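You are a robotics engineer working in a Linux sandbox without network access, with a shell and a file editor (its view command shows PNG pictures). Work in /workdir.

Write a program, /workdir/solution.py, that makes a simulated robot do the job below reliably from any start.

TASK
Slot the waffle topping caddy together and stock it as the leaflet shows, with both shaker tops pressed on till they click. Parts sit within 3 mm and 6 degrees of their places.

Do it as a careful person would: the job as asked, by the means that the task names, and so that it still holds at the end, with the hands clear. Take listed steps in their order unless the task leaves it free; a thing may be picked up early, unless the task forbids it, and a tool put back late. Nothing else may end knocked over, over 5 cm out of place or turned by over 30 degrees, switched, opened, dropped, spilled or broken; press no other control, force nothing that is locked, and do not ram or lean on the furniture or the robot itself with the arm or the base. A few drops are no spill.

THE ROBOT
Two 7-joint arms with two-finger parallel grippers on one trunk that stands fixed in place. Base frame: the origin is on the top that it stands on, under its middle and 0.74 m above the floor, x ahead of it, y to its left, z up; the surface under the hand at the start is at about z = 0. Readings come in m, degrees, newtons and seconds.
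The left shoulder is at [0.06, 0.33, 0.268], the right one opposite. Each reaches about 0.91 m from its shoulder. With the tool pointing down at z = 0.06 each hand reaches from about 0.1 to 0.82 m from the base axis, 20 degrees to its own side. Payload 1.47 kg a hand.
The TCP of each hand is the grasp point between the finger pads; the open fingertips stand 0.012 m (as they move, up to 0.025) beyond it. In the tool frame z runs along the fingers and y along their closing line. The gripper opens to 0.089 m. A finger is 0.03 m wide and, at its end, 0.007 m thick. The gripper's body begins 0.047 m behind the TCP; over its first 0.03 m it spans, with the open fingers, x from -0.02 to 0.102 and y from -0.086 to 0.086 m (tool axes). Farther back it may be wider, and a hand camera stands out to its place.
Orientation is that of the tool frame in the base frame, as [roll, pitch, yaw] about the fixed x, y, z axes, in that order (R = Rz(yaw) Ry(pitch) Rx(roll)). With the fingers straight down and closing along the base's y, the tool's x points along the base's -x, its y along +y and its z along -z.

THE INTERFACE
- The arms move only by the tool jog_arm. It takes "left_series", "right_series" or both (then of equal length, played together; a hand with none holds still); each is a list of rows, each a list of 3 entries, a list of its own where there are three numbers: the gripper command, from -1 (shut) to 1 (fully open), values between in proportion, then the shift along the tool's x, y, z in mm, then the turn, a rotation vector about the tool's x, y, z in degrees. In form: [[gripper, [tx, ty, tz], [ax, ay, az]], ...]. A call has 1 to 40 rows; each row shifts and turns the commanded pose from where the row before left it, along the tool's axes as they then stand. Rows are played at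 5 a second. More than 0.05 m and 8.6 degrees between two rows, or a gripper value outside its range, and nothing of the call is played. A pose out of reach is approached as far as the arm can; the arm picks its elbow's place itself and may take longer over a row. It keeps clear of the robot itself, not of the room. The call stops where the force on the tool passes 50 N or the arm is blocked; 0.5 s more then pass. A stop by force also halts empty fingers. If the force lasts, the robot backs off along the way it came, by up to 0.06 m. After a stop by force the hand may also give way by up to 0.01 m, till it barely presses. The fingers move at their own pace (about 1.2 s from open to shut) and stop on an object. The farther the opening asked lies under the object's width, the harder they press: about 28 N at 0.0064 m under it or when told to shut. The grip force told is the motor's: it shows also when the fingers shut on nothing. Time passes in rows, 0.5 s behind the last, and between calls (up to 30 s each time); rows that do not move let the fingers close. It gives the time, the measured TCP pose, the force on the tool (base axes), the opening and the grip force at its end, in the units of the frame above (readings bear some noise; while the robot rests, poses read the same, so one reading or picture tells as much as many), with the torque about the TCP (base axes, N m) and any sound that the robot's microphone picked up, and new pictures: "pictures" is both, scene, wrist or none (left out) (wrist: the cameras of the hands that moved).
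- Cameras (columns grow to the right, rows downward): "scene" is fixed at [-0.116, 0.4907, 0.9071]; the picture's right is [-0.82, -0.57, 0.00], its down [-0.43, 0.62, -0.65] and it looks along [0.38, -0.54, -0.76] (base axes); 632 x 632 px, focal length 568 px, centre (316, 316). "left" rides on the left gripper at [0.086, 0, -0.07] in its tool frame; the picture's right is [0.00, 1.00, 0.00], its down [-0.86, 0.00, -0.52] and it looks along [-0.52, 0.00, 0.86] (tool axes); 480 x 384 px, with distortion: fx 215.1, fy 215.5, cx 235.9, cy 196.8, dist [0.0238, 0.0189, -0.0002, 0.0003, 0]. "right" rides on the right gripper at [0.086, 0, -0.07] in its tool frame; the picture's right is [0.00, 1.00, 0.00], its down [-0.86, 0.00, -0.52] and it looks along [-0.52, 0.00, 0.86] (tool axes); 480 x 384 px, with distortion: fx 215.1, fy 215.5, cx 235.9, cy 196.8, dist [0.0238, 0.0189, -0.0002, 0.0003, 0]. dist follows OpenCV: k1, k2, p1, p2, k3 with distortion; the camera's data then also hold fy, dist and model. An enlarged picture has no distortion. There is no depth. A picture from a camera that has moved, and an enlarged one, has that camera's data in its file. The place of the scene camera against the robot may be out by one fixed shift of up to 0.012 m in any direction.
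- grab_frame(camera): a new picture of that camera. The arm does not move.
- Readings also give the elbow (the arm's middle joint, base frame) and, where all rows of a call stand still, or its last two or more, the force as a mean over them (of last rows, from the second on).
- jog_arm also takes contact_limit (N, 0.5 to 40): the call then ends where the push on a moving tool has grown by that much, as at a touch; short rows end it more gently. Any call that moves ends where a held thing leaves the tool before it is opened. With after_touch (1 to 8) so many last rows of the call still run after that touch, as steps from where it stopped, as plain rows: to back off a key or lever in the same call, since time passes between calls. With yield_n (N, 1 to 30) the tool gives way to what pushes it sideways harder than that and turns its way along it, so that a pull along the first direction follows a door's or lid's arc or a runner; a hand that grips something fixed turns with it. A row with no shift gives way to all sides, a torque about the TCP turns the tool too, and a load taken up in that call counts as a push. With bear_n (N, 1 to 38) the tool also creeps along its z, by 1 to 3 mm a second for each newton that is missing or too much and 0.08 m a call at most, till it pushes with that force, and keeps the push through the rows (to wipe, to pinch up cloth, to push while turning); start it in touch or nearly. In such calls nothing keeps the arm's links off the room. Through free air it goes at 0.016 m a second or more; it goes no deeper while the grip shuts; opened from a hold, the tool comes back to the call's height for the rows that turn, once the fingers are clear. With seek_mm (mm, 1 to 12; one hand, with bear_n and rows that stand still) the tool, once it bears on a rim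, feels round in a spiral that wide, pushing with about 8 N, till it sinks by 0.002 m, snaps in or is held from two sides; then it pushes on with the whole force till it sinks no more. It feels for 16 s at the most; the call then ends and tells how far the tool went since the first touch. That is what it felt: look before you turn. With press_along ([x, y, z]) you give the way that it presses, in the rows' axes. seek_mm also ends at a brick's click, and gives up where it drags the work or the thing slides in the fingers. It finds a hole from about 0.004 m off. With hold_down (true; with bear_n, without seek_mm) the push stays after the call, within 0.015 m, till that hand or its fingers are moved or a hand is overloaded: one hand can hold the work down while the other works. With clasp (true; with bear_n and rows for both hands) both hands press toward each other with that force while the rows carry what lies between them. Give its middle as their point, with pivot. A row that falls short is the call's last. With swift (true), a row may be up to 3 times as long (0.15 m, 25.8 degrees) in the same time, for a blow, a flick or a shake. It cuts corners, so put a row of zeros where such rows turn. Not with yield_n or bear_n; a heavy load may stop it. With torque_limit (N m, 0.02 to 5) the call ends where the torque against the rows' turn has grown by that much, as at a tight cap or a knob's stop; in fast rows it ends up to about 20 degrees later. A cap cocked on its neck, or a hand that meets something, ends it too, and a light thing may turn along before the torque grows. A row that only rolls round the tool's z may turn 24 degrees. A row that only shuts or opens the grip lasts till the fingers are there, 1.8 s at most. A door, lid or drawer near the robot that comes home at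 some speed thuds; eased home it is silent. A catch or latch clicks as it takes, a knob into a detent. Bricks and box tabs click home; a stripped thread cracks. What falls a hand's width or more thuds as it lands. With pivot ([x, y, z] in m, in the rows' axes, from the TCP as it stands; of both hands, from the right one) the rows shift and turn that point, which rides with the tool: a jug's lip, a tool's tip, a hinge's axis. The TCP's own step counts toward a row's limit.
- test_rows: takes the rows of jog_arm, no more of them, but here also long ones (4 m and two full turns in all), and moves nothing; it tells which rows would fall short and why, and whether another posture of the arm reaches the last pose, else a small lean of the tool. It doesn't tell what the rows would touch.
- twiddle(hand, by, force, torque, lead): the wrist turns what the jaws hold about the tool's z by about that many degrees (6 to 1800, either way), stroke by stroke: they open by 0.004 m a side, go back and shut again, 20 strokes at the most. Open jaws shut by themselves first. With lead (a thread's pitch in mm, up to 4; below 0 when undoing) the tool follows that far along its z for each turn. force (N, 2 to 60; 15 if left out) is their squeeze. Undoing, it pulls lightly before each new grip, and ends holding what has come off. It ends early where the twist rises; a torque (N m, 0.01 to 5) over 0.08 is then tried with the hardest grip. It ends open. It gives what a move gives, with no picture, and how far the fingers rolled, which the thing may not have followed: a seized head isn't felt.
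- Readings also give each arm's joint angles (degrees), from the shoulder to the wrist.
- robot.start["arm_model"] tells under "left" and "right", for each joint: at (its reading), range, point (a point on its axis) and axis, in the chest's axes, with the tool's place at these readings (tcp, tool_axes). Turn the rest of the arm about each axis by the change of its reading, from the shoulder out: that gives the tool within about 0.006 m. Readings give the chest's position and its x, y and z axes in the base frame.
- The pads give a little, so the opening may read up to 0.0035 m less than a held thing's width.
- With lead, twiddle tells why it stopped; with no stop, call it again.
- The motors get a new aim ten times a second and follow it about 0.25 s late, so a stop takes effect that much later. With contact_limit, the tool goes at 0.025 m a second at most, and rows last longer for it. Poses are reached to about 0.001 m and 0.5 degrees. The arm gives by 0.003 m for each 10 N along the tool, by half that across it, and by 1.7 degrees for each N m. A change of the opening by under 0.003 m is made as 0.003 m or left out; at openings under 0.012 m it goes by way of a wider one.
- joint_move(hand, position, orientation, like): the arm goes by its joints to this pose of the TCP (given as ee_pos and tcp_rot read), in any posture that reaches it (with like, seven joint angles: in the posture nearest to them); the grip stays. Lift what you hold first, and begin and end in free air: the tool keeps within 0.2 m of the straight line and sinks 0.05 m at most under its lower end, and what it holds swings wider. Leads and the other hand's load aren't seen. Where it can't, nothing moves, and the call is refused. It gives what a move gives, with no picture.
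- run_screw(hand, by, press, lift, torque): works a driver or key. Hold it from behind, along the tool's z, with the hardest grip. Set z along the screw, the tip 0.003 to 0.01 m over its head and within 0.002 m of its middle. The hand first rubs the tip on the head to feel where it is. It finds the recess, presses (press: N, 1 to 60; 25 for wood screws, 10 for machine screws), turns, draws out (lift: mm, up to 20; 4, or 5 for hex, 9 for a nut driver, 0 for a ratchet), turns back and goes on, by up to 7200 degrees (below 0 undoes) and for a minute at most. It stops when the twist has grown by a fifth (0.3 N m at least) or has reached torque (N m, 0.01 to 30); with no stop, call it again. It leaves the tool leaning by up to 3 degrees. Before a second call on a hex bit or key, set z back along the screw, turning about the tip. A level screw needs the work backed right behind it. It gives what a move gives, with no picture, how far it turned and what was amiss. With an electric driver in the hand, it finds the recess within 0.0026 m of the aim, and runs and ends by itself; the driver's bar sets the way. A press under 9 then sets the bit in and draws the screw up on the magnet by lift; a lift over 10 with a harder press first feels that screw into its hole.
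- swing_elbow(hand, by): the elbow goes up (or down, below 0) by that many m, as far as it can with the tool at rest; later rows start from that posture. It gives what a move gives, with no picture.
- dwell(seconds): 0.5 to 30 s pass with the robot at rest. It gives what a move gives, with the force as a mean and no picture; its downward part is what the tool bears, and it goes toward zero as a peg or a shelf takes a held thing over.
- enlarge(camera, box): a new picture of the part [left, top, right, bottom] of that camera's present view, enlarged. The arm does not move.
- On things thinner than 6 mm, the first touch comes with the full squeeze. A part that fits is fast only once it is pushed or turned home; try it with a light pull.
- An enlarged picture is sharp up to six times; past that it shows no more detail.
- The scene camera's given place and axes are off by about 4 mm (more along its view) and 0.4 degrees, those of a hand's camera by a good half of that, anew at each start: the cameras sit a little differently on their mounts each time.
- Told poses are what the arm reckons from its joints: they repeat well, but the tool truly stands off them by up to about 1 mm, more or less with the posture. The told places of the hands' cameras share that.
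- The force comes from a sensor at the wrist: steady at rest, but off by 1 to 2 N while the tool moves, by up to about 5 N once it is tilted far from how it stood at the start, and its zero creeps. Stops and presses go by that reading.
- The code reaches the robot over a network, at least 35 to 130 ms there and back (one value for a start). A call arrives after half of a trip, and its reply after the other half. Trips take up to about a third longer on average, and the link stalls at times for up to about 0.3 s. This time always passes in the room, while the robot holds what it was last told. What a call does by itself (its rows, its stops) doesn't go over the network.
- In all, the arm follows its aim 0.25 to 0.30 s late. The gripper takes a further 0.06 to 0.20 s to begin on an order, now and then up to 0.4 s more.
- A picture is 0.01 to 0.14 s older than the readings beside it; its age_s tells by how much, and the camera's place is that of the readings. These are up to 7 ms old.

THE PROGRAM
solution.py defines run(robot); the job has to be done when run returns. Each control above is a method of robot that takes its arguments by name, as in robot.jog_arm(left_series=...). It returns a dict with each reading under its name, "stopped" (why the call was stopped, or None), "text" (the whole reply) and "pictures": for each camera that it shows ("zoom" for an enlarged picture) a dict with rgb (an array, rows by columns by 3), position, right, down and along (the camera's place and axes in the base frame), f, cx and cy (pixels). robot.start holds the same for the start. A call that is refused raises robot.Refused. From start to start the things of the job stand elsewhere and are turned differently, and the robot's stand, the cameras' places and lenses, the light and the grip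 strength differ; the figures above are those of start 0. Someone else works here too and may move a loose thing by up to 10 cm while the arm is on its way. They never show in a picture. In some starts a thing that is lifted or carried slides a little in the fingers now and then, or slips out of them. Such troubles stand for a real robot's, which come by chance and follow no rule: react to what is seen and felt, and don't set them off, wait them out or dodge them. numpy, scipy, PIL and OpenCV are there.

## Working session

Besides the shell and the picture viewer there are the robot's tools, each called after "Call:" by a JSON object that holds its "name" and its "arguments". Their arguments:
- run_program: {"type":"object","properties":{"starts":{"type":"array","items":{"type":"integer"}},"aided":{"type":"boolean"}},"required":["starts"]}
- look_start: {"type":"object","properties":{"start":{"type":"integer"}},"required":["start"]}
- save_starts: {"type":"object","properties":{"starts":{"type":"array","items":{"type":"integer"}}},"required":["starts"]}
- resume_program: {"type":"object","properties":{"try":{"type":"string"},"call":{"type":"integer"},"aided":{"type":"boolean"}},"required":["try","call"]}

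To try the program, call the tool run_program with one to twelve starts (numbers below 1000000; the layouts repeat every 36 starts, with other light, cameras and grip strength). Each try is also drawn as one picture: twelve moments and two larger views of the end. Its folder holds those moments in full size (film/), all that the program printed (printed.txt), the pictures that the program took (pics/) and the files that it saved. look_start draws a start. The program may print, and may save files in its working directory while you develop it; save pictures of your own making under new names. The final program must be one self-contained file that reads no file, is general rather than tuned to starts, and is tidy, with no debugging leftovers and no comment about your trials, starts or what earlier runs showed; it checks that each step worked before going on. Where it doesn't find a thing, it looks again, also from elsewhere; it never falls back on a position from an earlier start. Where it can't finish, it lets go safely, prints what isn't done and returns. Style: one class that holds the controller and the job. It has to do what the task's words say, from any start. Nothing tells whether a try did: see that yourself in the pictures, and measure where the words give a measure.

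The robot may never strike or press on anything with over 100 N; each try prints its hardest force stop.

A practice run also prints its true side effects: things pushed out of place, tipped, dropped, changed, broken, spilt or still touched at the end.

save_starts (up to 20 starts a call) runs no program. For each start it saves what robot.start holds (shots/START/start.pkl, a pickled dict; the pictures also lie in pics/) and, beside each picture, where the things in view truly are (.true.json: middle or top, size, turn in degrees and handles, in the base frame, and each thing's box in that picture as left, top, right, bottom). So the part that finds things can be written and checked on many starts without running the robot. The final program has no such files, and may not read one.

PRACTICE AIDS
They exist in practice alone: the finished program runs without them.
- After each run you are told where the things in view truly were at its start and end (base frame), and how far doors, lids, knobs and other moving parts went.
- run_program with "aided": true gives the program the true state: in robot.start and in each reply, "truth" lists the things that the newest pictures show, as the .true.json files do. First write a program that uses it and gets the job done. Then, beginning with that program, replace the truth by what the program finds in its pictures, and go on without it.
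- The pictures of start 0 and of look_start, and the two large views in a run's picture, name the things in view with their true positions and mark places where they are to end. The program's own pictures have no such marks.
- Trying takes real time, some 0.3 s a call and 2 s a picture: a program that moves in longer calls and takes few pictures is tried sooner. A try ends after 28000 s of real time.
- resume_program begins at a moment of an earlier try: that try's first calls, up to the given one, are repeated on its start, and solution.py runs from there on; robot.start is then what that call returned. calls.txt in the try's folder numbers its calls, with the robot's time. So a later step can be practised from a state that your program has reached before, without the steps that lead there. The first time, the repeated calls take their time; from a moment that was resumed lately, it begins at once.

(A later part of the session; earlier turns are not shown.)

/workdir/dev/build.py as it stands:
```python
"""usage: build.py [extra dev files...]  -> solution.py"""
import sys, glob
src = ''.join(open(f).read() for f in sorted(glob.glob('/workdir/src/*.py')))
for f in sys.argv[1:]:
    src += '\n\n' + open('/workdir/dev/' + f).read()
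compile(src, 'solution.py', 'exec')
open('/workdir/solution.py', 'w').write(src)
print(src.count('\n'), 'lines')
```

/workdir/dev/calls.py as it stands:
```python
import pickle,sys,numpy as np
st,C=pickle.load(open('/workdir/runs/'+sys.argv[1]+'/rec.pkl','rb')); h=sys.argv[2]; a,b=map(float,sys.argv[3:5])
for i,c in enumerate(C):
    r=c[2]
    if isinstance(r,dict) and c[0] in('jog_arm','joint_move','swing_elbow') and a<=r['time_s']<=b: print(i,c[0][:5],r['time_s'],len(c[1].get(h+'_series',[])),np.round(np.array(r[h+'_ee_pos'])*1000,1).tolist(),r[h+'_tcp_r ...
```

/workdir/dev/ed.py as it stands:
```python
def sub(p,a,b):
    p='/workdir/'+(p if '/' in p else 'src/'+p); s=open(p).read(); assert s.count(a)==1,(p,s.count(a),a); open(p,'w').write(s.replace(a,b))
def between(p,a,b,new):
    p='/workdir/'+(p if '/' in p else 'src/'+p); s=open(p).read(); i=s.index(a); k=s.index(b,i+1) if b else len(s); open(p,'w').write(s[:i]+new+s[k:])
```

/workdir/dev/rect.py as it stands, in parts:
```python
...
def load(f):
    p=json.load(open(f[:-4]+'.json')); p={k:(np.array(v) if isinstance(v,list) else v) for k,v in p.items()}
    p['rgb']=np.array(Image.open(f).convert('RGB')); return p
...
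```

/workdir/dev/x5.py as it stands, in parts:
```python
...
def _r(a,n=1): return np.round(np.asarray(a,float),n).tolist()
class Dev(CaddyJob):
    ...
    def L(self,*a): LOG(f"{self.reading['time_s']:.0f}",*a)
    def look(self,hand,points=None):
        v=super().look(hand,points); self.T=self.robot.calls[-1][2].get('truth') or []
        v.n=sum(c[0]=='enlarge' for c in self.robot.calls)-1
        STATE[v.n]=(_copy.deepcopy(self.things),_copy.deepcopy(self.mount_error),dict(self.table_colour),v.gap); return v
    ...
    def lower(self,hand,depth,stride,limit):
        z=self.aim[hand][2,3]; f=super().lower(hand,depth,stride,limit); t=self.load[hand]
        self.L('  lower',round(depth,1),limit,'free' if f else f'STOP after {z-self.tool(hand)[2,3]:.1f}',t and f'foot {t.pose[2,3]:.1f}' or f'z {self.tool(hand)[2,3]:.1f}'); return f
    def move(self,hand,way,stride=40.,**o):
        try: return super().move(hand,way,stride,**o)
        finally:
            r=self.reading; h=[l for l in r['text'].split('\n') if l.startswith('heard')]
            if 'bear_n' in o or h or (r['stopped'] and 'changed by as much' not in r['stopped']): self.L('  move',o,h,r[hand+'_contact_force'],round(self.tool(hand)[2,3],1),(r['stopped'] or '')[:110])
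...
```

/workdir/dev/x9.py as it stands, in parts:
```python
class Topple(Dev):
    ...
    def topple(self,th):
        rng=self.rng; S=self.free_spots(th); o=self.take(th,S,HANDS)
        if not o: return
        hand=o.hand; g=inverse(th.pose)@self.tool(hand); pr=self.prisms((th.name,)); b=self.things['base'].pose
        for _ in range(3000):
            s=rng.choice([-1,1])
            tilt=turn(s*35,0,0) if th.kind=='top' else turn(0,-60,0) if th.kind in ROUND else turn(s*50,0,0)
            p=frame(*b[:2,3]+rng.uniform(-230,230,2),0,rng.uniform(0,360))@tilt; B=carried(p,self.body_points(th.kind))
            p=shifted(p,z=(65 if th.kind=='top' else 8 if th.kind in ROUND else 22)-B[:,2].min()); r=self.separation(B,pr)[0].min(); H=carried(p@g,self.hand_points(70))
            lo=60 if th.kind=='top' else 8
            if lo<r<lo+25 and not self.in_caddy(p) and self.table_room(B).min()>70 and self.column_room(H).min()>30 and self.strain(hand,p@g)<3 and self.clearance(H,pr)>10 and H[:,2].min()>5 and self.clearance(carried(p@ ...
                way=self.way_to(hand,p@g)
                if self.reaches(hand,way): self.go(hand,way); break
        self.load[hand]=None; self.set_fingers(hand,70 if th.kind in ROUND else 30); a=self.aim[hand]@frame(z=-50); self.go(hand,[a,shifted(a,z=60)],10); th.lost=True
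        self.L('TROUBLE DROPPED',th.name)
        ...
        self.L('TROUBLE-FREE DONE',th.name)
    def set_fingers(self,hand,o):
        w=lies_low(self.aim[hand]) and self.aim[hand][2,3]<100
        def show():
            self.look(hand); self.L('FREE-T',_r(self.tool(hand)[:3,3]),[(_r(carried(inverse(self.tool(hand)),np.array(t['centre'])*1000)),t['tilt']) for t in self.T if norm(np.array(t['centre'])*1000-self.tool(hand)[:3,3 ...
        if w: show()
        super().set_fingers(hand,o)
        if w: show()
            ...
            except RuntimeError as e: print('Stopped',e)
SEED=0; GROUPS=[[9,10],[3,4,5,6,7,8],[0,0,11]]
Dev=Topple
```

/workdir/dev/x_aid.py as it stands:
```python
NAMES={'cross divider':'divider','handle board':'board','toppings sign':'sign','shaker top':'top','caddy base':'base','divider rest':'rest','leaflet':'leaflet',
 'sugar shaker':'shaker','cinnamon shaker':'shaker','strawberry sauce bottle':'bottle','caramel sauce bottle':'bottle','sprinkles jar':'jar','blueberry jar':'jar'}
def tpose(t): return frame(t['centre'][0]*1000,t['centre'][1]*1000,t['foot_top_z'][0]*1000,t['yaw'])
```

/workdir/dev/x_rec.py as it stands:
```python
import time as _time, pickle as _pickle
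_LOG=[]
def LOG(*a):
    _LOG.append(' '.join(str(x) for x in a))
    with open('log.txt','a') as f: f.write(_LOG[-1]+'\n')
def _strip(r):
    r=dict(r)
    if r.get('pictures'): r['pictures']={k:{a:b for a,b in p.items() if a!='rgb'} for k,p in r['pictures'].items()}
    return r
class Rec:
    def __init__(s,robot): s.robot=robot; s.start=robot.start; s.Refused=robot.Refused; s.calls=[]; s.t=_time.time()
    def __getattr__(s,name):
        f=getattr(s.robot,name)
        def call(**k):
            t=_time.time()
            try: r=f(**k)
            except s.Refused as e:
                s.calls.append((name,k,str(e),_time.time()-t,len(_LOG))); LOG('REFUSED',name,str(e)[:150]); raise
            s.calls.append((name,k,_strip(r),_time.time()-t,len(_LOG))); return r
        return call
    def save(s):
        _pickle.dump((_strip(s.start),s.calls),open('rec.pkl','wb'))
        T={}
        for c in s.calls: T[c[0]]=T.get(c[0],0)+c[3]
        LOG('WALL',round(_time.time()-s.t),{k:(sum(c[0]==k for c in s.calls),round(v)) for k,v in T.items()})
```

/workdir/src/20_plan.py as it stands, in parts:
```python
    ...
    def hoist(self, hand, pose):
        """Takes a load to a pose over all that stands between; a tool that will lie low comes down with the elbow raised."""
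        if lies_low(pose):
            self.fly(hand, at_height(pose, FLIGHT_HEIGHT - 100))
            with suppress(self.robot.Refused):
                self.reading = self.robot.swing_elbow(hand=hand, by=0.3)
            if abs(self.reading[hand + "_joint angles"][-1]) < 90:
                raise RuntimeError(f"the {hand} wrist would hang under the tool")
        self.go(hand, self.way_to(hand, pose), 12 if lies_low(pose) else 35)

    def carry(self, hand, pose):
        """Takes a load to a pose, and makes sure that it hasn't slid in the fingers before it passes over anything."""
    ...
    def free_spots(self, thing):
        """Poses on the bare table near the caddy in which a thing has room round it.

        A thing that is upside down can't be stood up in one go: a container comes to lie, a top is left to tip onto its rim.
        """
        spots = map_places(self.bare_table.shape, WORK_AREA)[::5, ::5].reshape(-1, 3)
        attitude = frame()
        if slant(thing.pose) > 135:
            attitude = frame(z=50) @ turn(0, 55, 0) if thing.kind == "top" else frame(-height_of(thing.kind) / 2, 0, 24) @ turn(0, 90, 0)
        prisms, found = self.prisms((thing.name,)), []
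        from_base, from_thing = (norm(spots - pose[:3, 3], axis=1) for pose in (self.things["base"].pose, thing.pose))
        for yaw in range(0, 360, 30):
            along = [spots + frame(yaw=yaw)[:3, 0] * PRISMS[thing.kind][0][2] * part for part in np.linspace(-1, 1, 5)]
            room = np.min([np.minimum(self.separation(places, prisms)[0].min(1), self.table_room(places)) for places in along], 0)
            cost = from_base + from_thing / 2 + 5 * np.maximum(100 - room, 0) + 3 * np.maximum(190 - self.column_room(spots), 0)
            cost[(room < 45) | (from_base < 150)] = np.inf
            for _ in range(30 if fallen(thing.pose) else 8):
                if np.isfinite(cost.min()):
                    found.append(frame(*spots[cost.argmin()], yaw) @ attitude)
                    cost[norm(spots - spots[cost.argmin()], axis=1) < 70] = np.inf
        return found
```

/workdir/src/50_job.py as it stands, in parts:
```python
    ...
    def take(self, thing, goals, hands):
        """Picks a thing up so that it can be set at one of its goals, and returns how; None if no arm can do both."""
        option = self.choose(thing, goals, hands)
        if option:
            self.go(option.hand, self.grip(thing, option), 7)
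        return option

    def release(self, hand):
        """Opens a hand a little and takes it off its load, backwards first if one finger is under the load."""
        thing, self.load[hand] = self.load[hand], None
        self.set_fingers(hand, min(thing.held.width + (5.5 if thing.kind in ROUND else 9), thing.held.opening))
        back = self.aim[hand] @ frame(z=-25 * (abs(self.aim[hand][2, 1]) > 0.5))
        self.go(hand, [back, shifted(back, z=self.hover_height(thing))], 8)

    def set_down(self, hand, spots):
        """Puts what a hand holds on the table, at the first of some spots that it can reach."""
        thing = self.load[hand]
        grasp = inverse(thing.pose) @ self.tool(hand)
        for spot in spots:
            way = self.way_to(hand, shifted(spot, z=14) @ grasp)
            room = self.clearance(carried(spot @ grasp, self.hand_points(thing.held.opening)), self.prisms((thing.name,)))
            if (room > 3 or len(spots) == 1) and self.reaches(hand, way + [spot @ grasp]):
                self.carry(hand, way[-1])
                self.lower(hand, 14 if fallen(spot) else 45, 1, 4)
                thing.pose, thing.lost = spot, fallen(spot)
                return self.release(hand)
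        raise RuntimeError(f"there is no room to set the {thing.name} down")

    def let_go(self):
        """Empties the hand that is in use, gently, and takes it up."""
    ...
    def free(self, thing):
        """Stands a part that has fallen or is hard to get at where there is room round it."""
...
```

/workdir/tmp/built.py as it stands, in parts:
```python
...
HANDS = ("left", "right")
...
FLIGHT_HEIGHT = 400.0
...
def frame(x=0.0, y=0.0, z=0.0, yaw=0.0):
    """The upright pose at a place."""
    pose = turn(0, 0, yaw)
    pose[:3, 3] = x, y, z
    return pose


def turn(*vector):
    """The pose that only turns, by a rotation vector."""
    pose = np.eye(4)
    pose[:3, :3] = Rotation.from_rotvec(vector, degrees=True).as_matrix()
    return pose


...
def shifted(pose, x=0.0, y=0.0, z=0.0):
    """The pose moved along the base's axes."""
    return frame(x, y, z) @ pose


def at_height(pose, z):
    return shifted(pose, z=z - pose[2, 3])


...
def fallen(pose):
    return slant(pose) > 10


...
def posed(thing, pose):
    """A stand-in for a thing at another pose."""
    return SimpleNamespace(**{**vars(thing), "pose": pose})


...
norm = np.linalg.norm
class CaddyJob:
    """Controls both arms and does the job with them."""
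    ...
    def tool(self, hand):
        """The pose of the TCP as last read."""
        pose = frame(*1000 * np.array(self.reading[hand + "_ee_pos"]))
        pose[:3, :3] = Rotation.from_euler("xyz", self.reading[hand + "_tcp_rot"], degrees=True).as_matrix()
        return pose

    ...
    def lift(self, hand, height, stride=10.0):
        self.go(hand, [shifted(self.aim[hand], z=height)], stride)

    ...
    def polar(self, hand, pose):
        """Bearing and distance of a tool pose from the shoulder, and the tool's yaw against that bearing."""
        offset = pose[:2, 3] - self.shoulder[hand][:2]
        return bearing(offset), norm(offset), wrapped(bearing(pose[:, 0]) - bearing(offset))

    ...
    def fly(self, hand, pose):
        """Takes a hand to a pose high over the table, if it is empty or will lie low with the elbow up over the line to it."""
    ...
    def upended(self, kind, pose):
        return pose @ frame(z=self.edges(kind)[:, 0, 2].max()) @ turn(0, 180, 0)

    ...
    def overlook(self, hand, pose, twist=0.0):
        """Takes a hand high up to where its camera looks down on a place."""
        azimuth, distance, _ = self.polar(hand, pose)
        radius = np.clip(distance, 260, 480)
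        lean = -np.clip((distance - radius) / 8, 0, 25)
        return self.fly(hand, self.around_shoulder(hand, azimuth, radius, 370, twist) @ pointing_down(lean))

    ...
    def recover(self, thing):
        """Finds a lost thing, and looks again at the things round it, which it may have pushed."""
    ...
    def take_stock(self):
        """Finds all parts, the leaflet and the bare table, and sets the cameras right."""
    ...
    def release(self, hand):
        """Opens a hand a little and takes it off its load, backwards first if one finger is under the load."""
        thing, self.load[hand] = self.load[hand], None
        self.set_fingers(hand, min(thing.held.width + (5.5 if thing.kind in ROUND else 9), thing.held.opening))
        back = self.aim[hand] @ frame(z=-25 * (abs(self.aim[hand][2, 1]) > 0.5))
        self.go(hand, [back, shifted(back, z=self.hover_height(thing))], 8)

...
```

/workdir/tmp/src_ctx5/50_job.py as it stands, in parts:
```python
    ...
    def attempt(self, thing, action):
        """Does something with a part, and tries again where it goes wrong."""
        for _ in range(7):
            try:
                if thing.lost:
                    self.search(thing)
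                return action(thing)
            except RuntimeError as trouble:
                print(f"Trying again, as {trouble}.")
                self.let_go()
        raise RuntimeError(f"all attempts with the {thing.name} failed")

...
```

```bash
cd /workdir && python dev/calls.py 033_start47 left 878 911 | cut -c1-150; python - <<'E'
import pickle
st,C=pickle.load(open('/workdir/runs/033_start47/rec.pkl','rb'))
for i,c in enumerate(C):
    if c[0]=='joint_move' and (not isinstance(c[2],dict) or 878<c[2]['time_s']<911): print(i,c[1],c[2] if isinstance(c[2],str) else '')
E
cat > tmp/e.py <<'E'
exec(open('/workdir/dev/ed.py').read())
sub('20_plan.py','''frame(z=50) @ turn(0, 55, 0)''','''frame(z=22) @ turn(0, 71, 0)''')
sub('20_plan.py','a top is left to tip onto its rim','a top is set on its edge')
sub('50_job.py','''                self.lower(hand, 14 if fallen(spot) else 45, 1, 4)
''','''                self.lower(hand, 45, 1, 4)
''')
sub('50_job.py','''        self.set_fingers(hand, min(thing.held.width''','''        if thing.kind == "top" and fallen(thing.pose):
            # Drawn backwards on its edge as it comes free, a top tips over onto its rim.
            self.opening[hand] = thing.held.opening
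            self.move(hand, [shifted(self.aim[hand], *-25 * self.aim[hand][:2, 2])], 6)
        self.set_fingers(hand, min(thing.held.width''')
E
python tmp/e.py
cat > dev/x10.py <<'E'
class Flip(Topple):
    """practice: turn a top over and back"""
    def tt(self,th,tag):
        self.look(self.hand); c=[t for t in self.T if t['name']=='shaker top']
        t=c and min(c,key=lambda t:norm(np.array(t['centre'])*1000-self.tool(self.hand)[:3,3]))
        self.L('FREE-TT',tag,t and (t['tilt'],_r(np.array(t['centre'])*1000,0))); return t
    def work(self):
        self.take_stock(); th=self.things['first shaker top']
        for k in range(12):
            try:
                th.tried=[]
                if fallen(th.pose): self.free(th)
                else:
                    S=[s@frame(z=28)@turn(0,-100,0) for s in self.free_spots(posed(th,th.pose@turn(0,20,0)))]
                    o=self.take(th,S,HANDS); self.carry(o.hand,shifted(o.goal,z=14)@o.grasp); self.load[o.hand]=None; self.set_fingers(o.hand,66); self.lift(o.hand,50); th.pose=o.goal
                self.overlook(self.hand,th.pose); t=self.tt(th,'after')
                th.pose=frame(*np.array(t['centre'][:2])*1000); th.lost=False
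                if t['tilt']>170: th.pose=self.upended('top',th.pose)
                elif t['tilt']>10: break
            except RuntimeError: self.let_go(); th.lost and self.recover(th)
Dev=Flip
E
python dev/build.py x_rec.py x_aid.py x5.py x9.py x10.py
```

```text
574 jog_a 880.4 13 [496.3, 185.7, 23.4] [179.9, 6.9, 117.9] [10, 18, 7, 135, 8, 22, 128] [-0.4, 0.1, -1.2] 0.0592 
575 jog_a 882.2 1 [496.5, 185.7, 23.9] [179.9, 6.9, 117.9] [10, 17, 7, 135, 8, 22, 128] [-0.3, 0.3, -1.2] 0.0571 
576 jog_a 884.2 7 [495.0, 190.5, 64.5] [179.9, 6.9, 117.9] [10, 11, 6, 136, 8, 29, 128] [-0.3, 0.2, -1.8] 0.0571 
578 jog_a 887.1 10 [494.5, 191.4, 360.5] [179.9, 6.9, 117.9] [9, -8, 6, 105, 6, 78, 132] [-0.1, 0.3, -1.5] 0.0571 
581 jog_a 893.5 26 [568.5, 195.2, 300.0] [-179.4, -83.2, -60.4] [-47, 31, 37, 121, -90, -60, 32] [0.0, 0.5, -1.9] 0.0571 
582 swing 894.6 0 [568.4, 195.3, 299.7] [-179.4, -83.2, -60.3] [-43, 30, 33, 121, -88, -62, 32] [0.0, 0.4, -1.8] 0.0571 
584 jog_a 896.4 4 [568.7, 195.6, 359.3] [-179.5, -83.1, -60.1] [-44, 23, 33, 117, -90, -64, 43] [0.0, 0.5, -1.9] 0.0571 
587 jog_a 898.2 4 [608.4, 255.2, 298.5] [179.1, -82.8, -59.0] [-42, 38, 28, 103, -98, -65, 43] [0.1, 0.4, -1.8] 0.0571 
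588 swing 899.3 0 [608.6, 255.3, 299.5] [178.8, -82.8, -58.7] [-33, 36, 16, 104, -93, -71, 42] [0.0, 0.4, -1.8] 0.0571 
589 jog_a 907.9 40 [608.3, 255.1, 101.7] [178.7, -82.8, -58.6] [-31, 63, 14, 99, -91, -70, 19] [-0.1, 0.5, -1.6] 0.0571 
590 jog_a 909.6 21 [609.8, 255.5, 87.8] [-176.1, -82.9, -63.8] [-31, 66, 13, 97, -91, -70, 17] [-0.1, 0.5, -2.0] 0.0571 : the arm was blocked (hand on
592 jog_a 910.9 1 [610.0, 255.6, 87.9] [-175.2, -82.9, -64.7] [-31, 66, 13, 97, -91, -70, 17] [0.0, 0.6, -1.8] 0.0651 
54 {'hand': 'right', 'position': [-0.03703941320077473, -0.0887877443295028, 0.37], 'orientation': [180.0, 0.0, 111.91486632719172], 'like': [111.91486632719173, -20.0, 0.0, 115.0, 0.0, 75.0, -0.0]} it found no way there; nothing moved
579 {'hand': 'left', 'position': [0.5684429556214828, 0.19475586382185378, 0.3], 'orientation': [-179.99999999999994, -83.0, -60.00000000000005], 'like': [14.895572128066249, -0.40108865315214715, 0.0, 115.0, 58.79673404054356, 75.0, -74.50279489220544]} it found no way there; nothing moved
585 {'hand': 'left', 'position': [0.6083424517249689, 0.2548569266782782, 0.3], 'orientation': [-179.99712961945895, -82.99987630646325, -59.90284967313564], 'like': [7.803025716815282, 1.8312415936644584, 0.0, 115.0, 65.49372478099338, 75.0, -84.84668634681702]} it found no way there; nothing moved
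1905 lines
```

Call:
{"name": "run_program", "arguments": {"starts": [43], "aided": true}}

```text
start 43: the program ran to its end; ended at 306 s after 200 calls; force stops 0; side effects: none; picture: runs/034_start43/film.png
truly, at the start (base frame, m): cross divider middle [0.166, 0.064, 0.028], turned -73.0 degrees; cross divider middle [0.219, 0.08, 0.028], turned -73.0 degrees; handle board middle [0.271, 0.096, 0.072], turned -73.0 degrees; toppings sign middle [0.155, -0.224, 0.022], turned 6.0 degrees; sugar shaker middle [0.457, -0.22, 0.043], turned 51.0 degrees; cinnamon shaker middle [0.42, -0.304, 0.043], turned -89.0 degrees; strawberry sauce bottle middle [0.409, -0.104, 0.065], turned -180.0 degrees; caramel sauce bottle middle [0.341, -0.425, 0.065], turned -81.0 degrees; sprinkles jar middle [0.334, -0.593, 0.044], turned 31.0 degrees; blueberry jar middle [0.224, -0.356, 0.044], turned 10.0 degrees; shaker top middle [0.076, -0.456, 0.009], turned 98.0 degrees; shaker top middle [0.145, -0.425, 0.009], turned 97.0 degrees; caddy base middle [0.291, -0.145, 0.024], turned -88.0 degrees; divider rest middle [0.219, 0.08, 0.011], turned -73.0 degrees; leaflet middle [0.62, -0.354, 0.133], turned -84.0 degrees
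truly, at the end (base frame, m): cross divider middle [0.166, 0.064, 0.028], turned -73.0 degrees; cross divider middle [0.219, 0.08, 0.028], turned -73.0 degrees; handle board middle [0.271, 0.096, 0.072], turned -73.0 degrees; toppings sign middle [0.155, -0.224, 0.022], turned 6.0 degrees; sugar shaker middle [0.457, -0.22, 0.043], turned 51.0 degrees; cinnamon shaker middle [0.42, -0.304, 0.043], turned -89.0 degrees; strawberry sauce bottle middle [0.409, -0.104, 0.065], turned -180.0 degrees; caramel sauce bottle middle [0.341, -0.425, 0.065], turned -81.0 degrees; sprinkles jar middle [0.334, -0.593, 0.044], turned 31.0 degrees; blueberry jar middle [0.224, -0.356, 0.044], turned 10.0 degrees; shaker top middle [0.34, -0.483, 0.009], turned -145.0 degrees; shaker top middle [0.145, -0.425, 0.009], turned 97.0 degrees; leaflet middle [0.62, -0.354, 0.133], turned -84.0 degrees
```

```bash
cd /workdir && python dev/sm.py 034
```

```text
== 034_start43 done 0 taps 0 306 s ['422']
   230 FREE-T [242.8, -436.0, 48.6] [([3.9, -78.7, 23.8], 0), ([1.5, 0.1, 23.0], 100)]
   232 FREE-T [243.0, -436.1, 48.5] [([3.9, -78.9, 23.6], 0), ([-38.8, 2.8, 9.0], 180)]
   240 FREE-TT after (180, [240.0, -441.0, 9.0])
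   240 FREE first shaker top
   278 FREE-T [255.4, -498.3, 26.7] [([12.7, 29.5, 81.7], 180)]
   279 FREE-T [255.6, -498.2, 26.6] [([12.7, 29.6, 81.4], 180)]
   287 FREE-TT after (180, [340.0, -483.0, 9.0])
   287 FREE first shaker top
   287 FREE-DRAG first shaker top [0.0, 0.0]
   289 FREE-TT after (180, [340.0, -483.0, 9.0])
   289 FREE first shaker top
   289 FREE-DRAG first shaker top [0.0, 0.0]
   291 FREE-TT after (180, [340.0, -483.0, 9.0])
   291 FREE first shaker top
   291 FREE-DRAG first shaker top [0.0, 0.0]
   293 FREE-TT after (180, [340.0, -483.0, 9.0])
   293 FREE first shaker top
   293 FREE-DRAG first shaker top [0.0, 0.0]
   295 FREE-TT after (180, [340.0, -483.0, 9.0])
   295 FREE first shaker top
   295 FREE-DRAG first shaker top [0.0, 0.0]
   297 FREE-TT after (180, [340.0, -483.0, 9.0])
   297 FREE first shaker top
   297 FREE-DRAG first shaker top [0.0, 0.0]
   299 FREE-TT after (180, [340.0, -483.0, 9.0])
   299 FREE first shaker top
   299 FREE-DRAG first shaker top [0.0, 0.0]
   300 FREE-TT after (180, [340.0, -483.0, 9.0])
   300 FREE first shaker top
   300 FREE-DRAG first shaker top [0.0, 0.0]
   302 FREE-TT after (180, [340.0, -483.0, 9.0])
   302 FREE first shaker top
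   302 FREE-DRAG first shaker top [0.0, 0.0]
   304 FREE-TT after (180, [340.0, -483.0, 9.0])
   304 FREE first shaker top
   304 FREE-DRAG first shaker top [0.0, 0.0]
   306 FREE-TT after (180, [340.0, -483.0, 9.0])
```

```bash
cd /workdir && python - <<'E'
exec(open('/workdir/dev/ed.py').read())
sub('dev/x10.py','''    def work(self):''','''    def release(self,hand):
        th=self.load[hand]
        if th.kind=='top' and fallen(th.pose):
            self.n=getattr(self,'n',0)+1; u=self.aim[hand][:2,2]; F=lambda:(_r(self.reading[hand+'_contact_force']),_r(self.tool(hand)[2,3]))
            self.tt(th,('touch',F()))
            for k in range(2):
                self.move(hand,[shifted(self.aim[hand],*-4*u,-1.5)],1); self.tt(th,('drag',F()))
            self.load[hand]=None; CaddyJob.set_fingers(self,hand,54); self.tt(th,('open',F())); self.lift(hand,50)
        else: super().release(hand)
    def work(self):''')
sub('dev/x10.py','range(12)','range(7)')
E
python dev/build.py x_rec.py x_aid.py x5.py x9.py x10.py
```

```text
1914 lines
```

Call:
{"name": "run_program", "arguments": {"starts": [37], "aided": true}}

```text
start 37: the program ran to its end; ended at 452 s after 297 calls; force stops 0; side effects: none; picture: runs/035_start37/film.png
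truly, at the start (base frame, m): cross divider middle [0.146, -0.027, 0.028], turned -87.0 degrees; cross divider middle [0.201, -0.024, 0.028], turned -87.0 degrees; handle board middle [0.256, -0.021, 0.072], turned -87.0 degrees; toppings sign middle [0.447, -0.266, 0.022], turned 27.0 degrees; sugar shaker middle [0.53, -0.72, 0.043], turned -23.0 degrees; cinnamon shaker middle [0.39, -0.465, 0.043], turned -96.0 degrees; strawberry sauce bottle middle [0.286, -0.694, 0.065], turned -106.0 degrees; caramel sauce bottle middle [0.415, -0.54, 0.065], turned 41.0 degrees; sprinkles jar middle [0.318, -0.787, 0.044], turned 149.0 degrees; blueberry jar middle [0.492, -0.611, 0.044], turned -77.0 degrees; shaker top middle [0.081, -0.539, 0.009], turned -113.0 degrees; shaker top middle [0.065, -0.426, 0.009], turned 146.0 degrees; divider rest middle [0.201, -0.024, 0.011], turned -87.0 degrees; caddy base middle [0.316, -0.316, 0.024], turned -84.0 degrees; scrap tray middle [0.367, 0.258, 0.015], turned -84.0 degrees
truly, at the end (base frame, m): cross divider middle [0.146, -0.027, 0.028], turned -87.0 degrees; cross divider middle [0.201, -0.024, 0.028], turned -87.0 degrees; handle board middle [0.256, -0.021, 0.072], turned -87.0 degrees; toppings sign middle [0.447, -0.266, 0.022], turned 27.0 degrees; sugar shaker middle [0.53, -0.72, 0.043], turned -23.0 degrees; cinnamon shaker middle [0.39, -0.465, 0.043], turned -96.0 degrees; strawberry sauce bottle middle [0.286, -0.694, 0.065], turned -106.0 degrees; caramel sauce bottle middle [0.415, -0.54, 0.065], turned 41.0 degrees; sprinkles jar middle [0.318, -0.787, 0.044], turned 149.0 degrees; blueberry jar middle [0.492, -0.611, 0.044], turned -77.0 degrees; shaker top middle [0.257, -0.585, 0.009], turned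 138.0 degrees; shaker top middle [0.065, -0.426, 0.009], turned 146.0 degrees; caddy base middle [0.316, -0.316, 0.024], turned -84.0 degrees
```

```bash
cd /workdir && python dev/sm.py 035
```

```text
== 035_start37 done 0 taps 0 452 s ['578']
   127 CAL left False [0.0, 0.0, 0.0] [0.0, 0.0, 0.0]
   161 FREE-T [263.2, -513.9, 49.2] [([1.6, -0.2, 22.5], 100)]
   163 FREE-T [263.2, -513.9, 49.1] [([-44.8, -0.0, -6.1], 180)]
   171 FREE-TT after (180, [245.0, -524.0, 9.0])
   171 FREE first shaker top
   205 FREE-TT ('touch', ([-0.1, -0.2, -0.1], 26.3)) (72, [318.0, -581.0, 25.0])
   207 FREE-TT ('drag', ([1.8, 0.6, 3.0], 26.2)) (72, [315.0, -580.0, 25.0])
   209 FREE-TT ('drag', ([0.8, 1.0, 4.7], 25.1)) (63, [310.0, -580.0, 24.0])
   210 FREE-TT ('open', ([0.0, -0.4, -0.2], 25.0)) (0, [283.0, -577.0, 9.0])
   218 FREE-TT after (0, [283.0, -577.0, 9.0])
   248 FREE-T [283.7, -494.6, 48.4] [([0.6, 0.5, 23.2], 100)]
   249 FREE-T [283.6, -494.7, 49.5] [([-43.0, -10.3, 0.3], 180)]
   257 FREE-TT after (180, [266.0, -493.0, 9.0])
   257 FREE first shaker top
   262 TROUBLE the first shaker top has moved
   266 SEARCH first shaker top
   301 EXAMINE first shaker top [68, 69, 70, 71, 72] 1 0.47 slant 180 [312.0, -523.0, 9.0] err [-0.4, -0.3, 0.5] TILT 180
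   304 FREE first shaker top
   343 FREE-TT ('touch', ([0.2, -0.3, -0.1], 26.0)) (72, [318.0, -579.0, 24.0])
   345 FREE-TT ('drag', ([2.6, 0.9, 4.0], 26.2)) (72, [315.0, -580.0, 24.0])
   347 FREE-TT ('drag', ([3.5, 0.8, 5.1], 26.0)) (70, [312.0, -580.0, 24.0])
   348 FREE-TT ('open', ([0.1, 0.1, -0.2], 25.9)) (180, [353.0, -578.0, 9.0])
   358 FREE-TT after (180, [353.0, -578.0, 9.0])
   358 FREE first shaker top
   398 FREE-TT ('touch', ([0.7, 0.0, 0.7], 25.5)) (72, [318.0, -476.0, 25.0])
   399 FREE-TT ('drag', ([3.0, 1.2, 3.3], 25.7)) (72, [316.0, -477.0, 25.0])
   401 FREE-TT ('drag', ([0.5, 2.0, 4.9], 24.3)) (62, [312.0, -479.0, 25.0])
   403 FREE-TT ('open', ([0.4, 0.1, 0.1], 24.3)) (0, [288.0, -490.0, 9.0])
   411 FREE-TT after (0, [288.0, -490.0, 9.0])
   443 FREE-T [279.8, -580.4, 49.7] [([1.3, -0.4, 23.2], 100)]
   444 FREE-T [279.8, -580.3, 49.7] [([-46.0, 4.7, -7.5], 180)]
   452 FREE-TT after (180, [257.0, -585.0, 9.0])
```

```bash
cd /workdir && cat > tmp/e.py <<'E'
exec(open('/workdir/dev/ed.py').read())
between('50_job.py','''            # Drawn backwards on its edge as''','''        self.set_fingers(hand, min(thing.held.width''','''            # Drawn backwards on its edge, a top turns in the fingers until it will tip onto its rim.
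            self.move(hand, [shifted(self.aim[hand], *-12 * self.aim[hand][:2, 2], -5)], 1, contact_limit=14)
''')
sub('20_plan.py','''            self.fly(hand, at_height(pose, FLIGHT_HEIGHT - 100))''','''            self.overlook(hand, pose, self.polar(hand, pose)[2])
            self.fly(hand, at_height(pose, FLIGHT_HEIGHT - 100))''')
between('dev/x9.py','    def set_fingers(self','    def work(self','')
sub('dev/x9.py','SEED=0; GROUPS=[[9,10],[3,4,5,6,7,8],[0,0,11]]','SEED=1; GROUPS=[[9,10],[11],[0],[2]]')
sub('dev/x9.py',"turn(s*35,0,0) if th.kind=='top'","turn(s*40,0,0) if th.kind=='top'")
E
python tmp/e.py; python dev/build.py x_rec.py x_aid.py x5.py x9.py
```

```text
1875 lines
```

Call:
{"name": "run_program", "arguments": {"starts": [48,49,50,51], "aided": true}}

```text
start 48: the program ran to its end; ended at 1657 s after 1073 calls; force stops 0; side effects: tc handle was dropped, not set down; picture: runs/036_start48/film.png
truly, at the start (base frame, m): handle board middle [0.309, 0.344, 0.072], turned -117.0 degrees; toppings sign middle [0.415, 0.263, 0.022], turned -103.0 degrees; sugar shaker middle [0.318, -0.356, 0.043], turned -32.0 degrees; cinnamon shaker middle [0.14, -0.203, 0.043], turned 45.0 degrees; strawberry sauce bottle middle [0.394, -0.258, 0.065], turned 86.0 degrees; caramel sauce bottle middle [0.269, -0.187, 0.065], turned -180.0 degrees; sprinkles jar middle [0.239, -0.114, 0.044], turned 150.0 degrees; blueberry jar middle [0.427, 0.062, 0.044], turned 130.0 degrees; shaker top middle [0.371, -0.115, 0.009], turned -128.0 degrees; shaker top middle [0.143, 0.045, 0.009], turned 42.0 degrees; leaflet middle [0.601, -0.188, 0.133], turned -96.0 degrees; caddy base middle [0.294, 0.063, 0.024], turned -90.0 degrees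; scrap tray middle [0.402, 0.629, 0.015], turned -90.0 degrees; divider rest middle [0.26, 0.369, 0.011], turned -117.0 degrees
truly, at the end (base frame, m): cross divider middle [0.591, 0.1, 0.023], turned 0.0 degrees; handle board middle [0.658, 0.371, 0.004], turned -80.0 degrees; toppings sign middle [0.423, 0.139, 0.009], turned 99.0 degrees; sugar shaker middle [0.318, -0.356, 0.043], turned -32.0 degrees; cinnamon shaker middle [0.14, -0.203, 0.043], turned 45.0 degrees; strawberry sauce bottle middle [0.394, -0.258, 0.065], turned 86.0 degrees; caramel sauce bottle middle [0.269, -0.187, 0.065], turned -180.0 degrees; sprinkles jar middle [0.239, -0.114, 0.044], turned 150.0 degrees; blueberry jar middle [0.427, 0.062, 0.044], turned 130.0 degrees; shaker top middle [0.371, -0.115, 0.009], turned -128.0 degrees; shaker top middle [0.513, 0.188, 0.009], turned 169.0 degrees; scrap tray middle [0.405, 0.633, 0.015], turned -89.0 degrees
Stopped all attempts with the sign failed
Stopped all attempts with the board failed

start 49: the program ran to its end; ended at 3269 s after 2615 calls; force stops 0; side effects: none; picture: runs/036_start49/film.png
truly, at the start (base frame, m): cross divider middle [0.251, 0.159, 0.028], turned -82.0 degrees; cross divider middle [0.305, 0.167, 0.028], turned -82.0 degrees; handle board middle [0.36, 0.174, 0.072], turned -82.0 degrees; toppings sign middle [0.111, -0.029, 0.022], turned -86.0 degrees; sugar shaker middle [0.232, -0.443, 0.043], turned 107.0 degrees; cinnamon shaker middle [0.335, -0.321, 0.043], turned 68.0 degrees; strawberry sauce bottle middle [0.414, -0.332, 0.065], turned -83.0 degrees; caramel sauce bottle middle [0.421, -0.079, 0.065], turned 174.0 degrees; sprinkles jar middle [0.069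, -0.488, 0.044], turned 104.0 degrees; blueberry jar middle [0.422, -0.462, 0.044], turned 136.0 degrees; shaker top middle [0.087, -0.141, 0.009], turned 179.0 degrees; shaker top middle [0.435, -0.19, 0.009], turned -27.0 degrees; caddy base middle [0.268, -0.141, 0.024], turned -93.0 degrees; leaflet middle [0.587, -0.438, 0.133], turned -93.0 degrees; divider rest middle [0.305, 0.167, 0.011], turned -82.0 degrees
truly, at the end (base frame, m): cross divider middle [0.609, 0.501, 0.023], turned -30.0 degrees; cross divider middle [0.305, 0.167, 0.028], turned -82.0 degrees; handle board middle [0.444, 0.388, 0.034], turned -11.0 degrees; toppings sign middle [0.092, -0.232, 0.009], turned -46.0 degrees; sugar shaker middle [0.232, -0.443, 0.043], turned 107.0 degrees; cinnamon shaker middle [0.335, -0.321, 0.043], turned 68.0 degrees; strawberry sauce bottle middle [0.414, -0.332, 0.065], turned -83.0 degrees; caramel sauce bottle middle [0.421, -0.079, 0.065], turned 174.0 degrees; sprinkles jar middle [0.069, -0.488, 0.044], turned 104.0 degrees; blueberry jar middle [0.422, -0.462, 0.044], turned 136.0 degrees; shaker top middle [0.435, -0.19, 0.009], turned -27.0 degrees; divider rest middle [0.306, 0.167, 0.011], turned -82.0 degrees
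Stopped all attempts with the board failed

start 50: the program ran to its end; ended at 2679 s after 1963 calls; force stops 0; side effects: cd stirrer was pushed out of place; picture: runs/036_start50/film.png
truly, at the start (base frame, m): cross divider middle [0.318, 0.31, 0.028], turned -105.0 degrees; cross divider middle [0.371, 0.296, 0.028], turned -105.0 degrees; handle board middle [0.424, 0.281, 0.072], turned -105.0 degrees; toppings sign middle [0.129, 0.033, 0.022], turned 9.0 degrees; sugar shaker middle [0.321, -0.217, 0.043], turned 16.0 degrees; cinnamon shaker middle [0.392, -0.032, 0.043], turned 62.0 degrees; strawberry sauce bottle middle [0.275, -0.138, 0.065], turned -83.0 degrees; caramel sauce bottle middle [0.403, -0.155, 0.065], turned -48.0 degrees; sprinkles jar middle [0.415, -0.365, 0.044], turned -42.0 degrees; blueberry jar middle [0.2, -0.316, 0.044], turned 112.0 degrees; shaker top middle [0.08, -0.168, 0.009], turned 73.0 degrees; shaker top middle [0.212, -0.214, 0.009], turned 124.0 degrees; divider rest middle [0.371, 0.296, 0.011], turned -105.0 degrees; caddy base middle [0.26, 0.01, 0.024], turned -92.0 degrees; leaflet middle [0.582, -0.282, 0.133], turned -92.0 degrees
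truly, at the end (base frame, m): cross divider middle [0.588, 0.3, 0.023], turned -180.0 degrees; cross divider middle [0.371, 0.296, 0.028], turned -105.0 degrees; handle board middle [0.378, 0.757, 0.019], turned 1.0 degrees; toppings sign middle [0.591, 0.581, 0.022], turned 1.0 degrees; sugar shaker middle [0.321, -0.217, 0.043], turned 16.0 degrees; cinnamon shaker middle [0.392, -0.032, 0.043], turned 62.0 degrees; strawberry sauce bottle middle [0.275, -0.138, 0.065], turned -83.0 degrees; caramel sauce bottle middle [0.403, -0.155, 0.065], turned -48.0 degrees; sprinkles jar middle [0.415, -0.365, 0.044], turned -42.0 degrees; blueberry jar middle [0.2, -0.316, 0.044], turned 112.0 degrees; shaker top middle [0.08, -0.168, 0.009], turned 73.0 degrees; shaker top middle [0.53, 0.216, 0.009], turned -103.0 degrees; divider rest middle [0.371, 0.296, 0.011], turned -105.0 degrees
Stopped all attempts with the board failed

start 51: the program ran to its end; ended at 523 s after 329 calls; force stops 0; side effects: none; picture: runs/036_start51/film.png
truly, at the start (base frame, m): cross divider middle [0.295, 0.441, 0.028], turned -86.0 degrees; cross divider middle [0.349, 0.445, 0.028], turned -86.0 degrees; handle board middle [0.404, 0.449, 0.072], turned -86.0 degrees; toppings sign middle [0.019, 0.178, 0.022], turned -152.0 degrees; sugar shaker middle [0.384, -0.075, 0.043], turned -42.0 degrees; strawberry sauce bottle middle [0.25, -0.202, 0.065], turned -77.0 degrees; caramel sauce bottle middle [0.449, 0.162, 0.065], turned 75.0 degrees; sprinkles jar middle [0.296, 0.011, 0.044], turned 100.0 degrees; blueberry jar middle [0.16, 0.015, 0.044], turned 129.0 degrees; shaker top middle [0.366, -0.202, 0.009], turned -177.0 degrees; shaker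 top middle [0.385, -0.312, 0.009], turned 110.0 degrees; divider rest middle [0.349, 0.445, 0.011], turned -86.0 degrees; leaflet middle [0.609, -0.028, 0.133], turned -85.0 degrees; caddy base middle [0.285, 0.165, 0.024], turned -86.0 degrees; scrap tray middle [0.354, 0.736, 0.015], turned -86.0 degrees
truly, at the end (base frame, m): cross divider middle [0.55, 0.659, 0.023], turned 0.0 degrees; cross divider middle [0.349, 0.445, 0.028], turned -86.0 degrees; handle board middle [0.41, 0.454, 0.072], turned -86.0 degrees; toppings sign middle [0.322, -0.054, 0.009], turned 82.0 degrees; sugar shaker middle [0.384, -0.075, 0.043], turned -42.0 degrees; cinnamon shaker middle [0.135, 0.205, 0.043], turned -2.0 degrees; strawberry sauce bottle middle [0.25, -0.202, 0.065], turned -77.0 degrees; caramel sauce bottle middle [0.449, 0.162, 0.065], turned 75.0 degrees; sprinkles jar middle [0.296, 0.011, 0.044], turned 100.0 degrees; blueberry jar middle [0.16, 0.015, 0.044], turned 129.0 degrees; shaker top middle [0.366, -0.202, 0.009], turned -177.0 degrees; shaker top middle [0.504, 0.281, 0.009], turned -65.0 degrees; divider rest middle [0.349, 0.445, 0.011], turned -86.0 degrees
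Stopped all attempts with the sign failed
```

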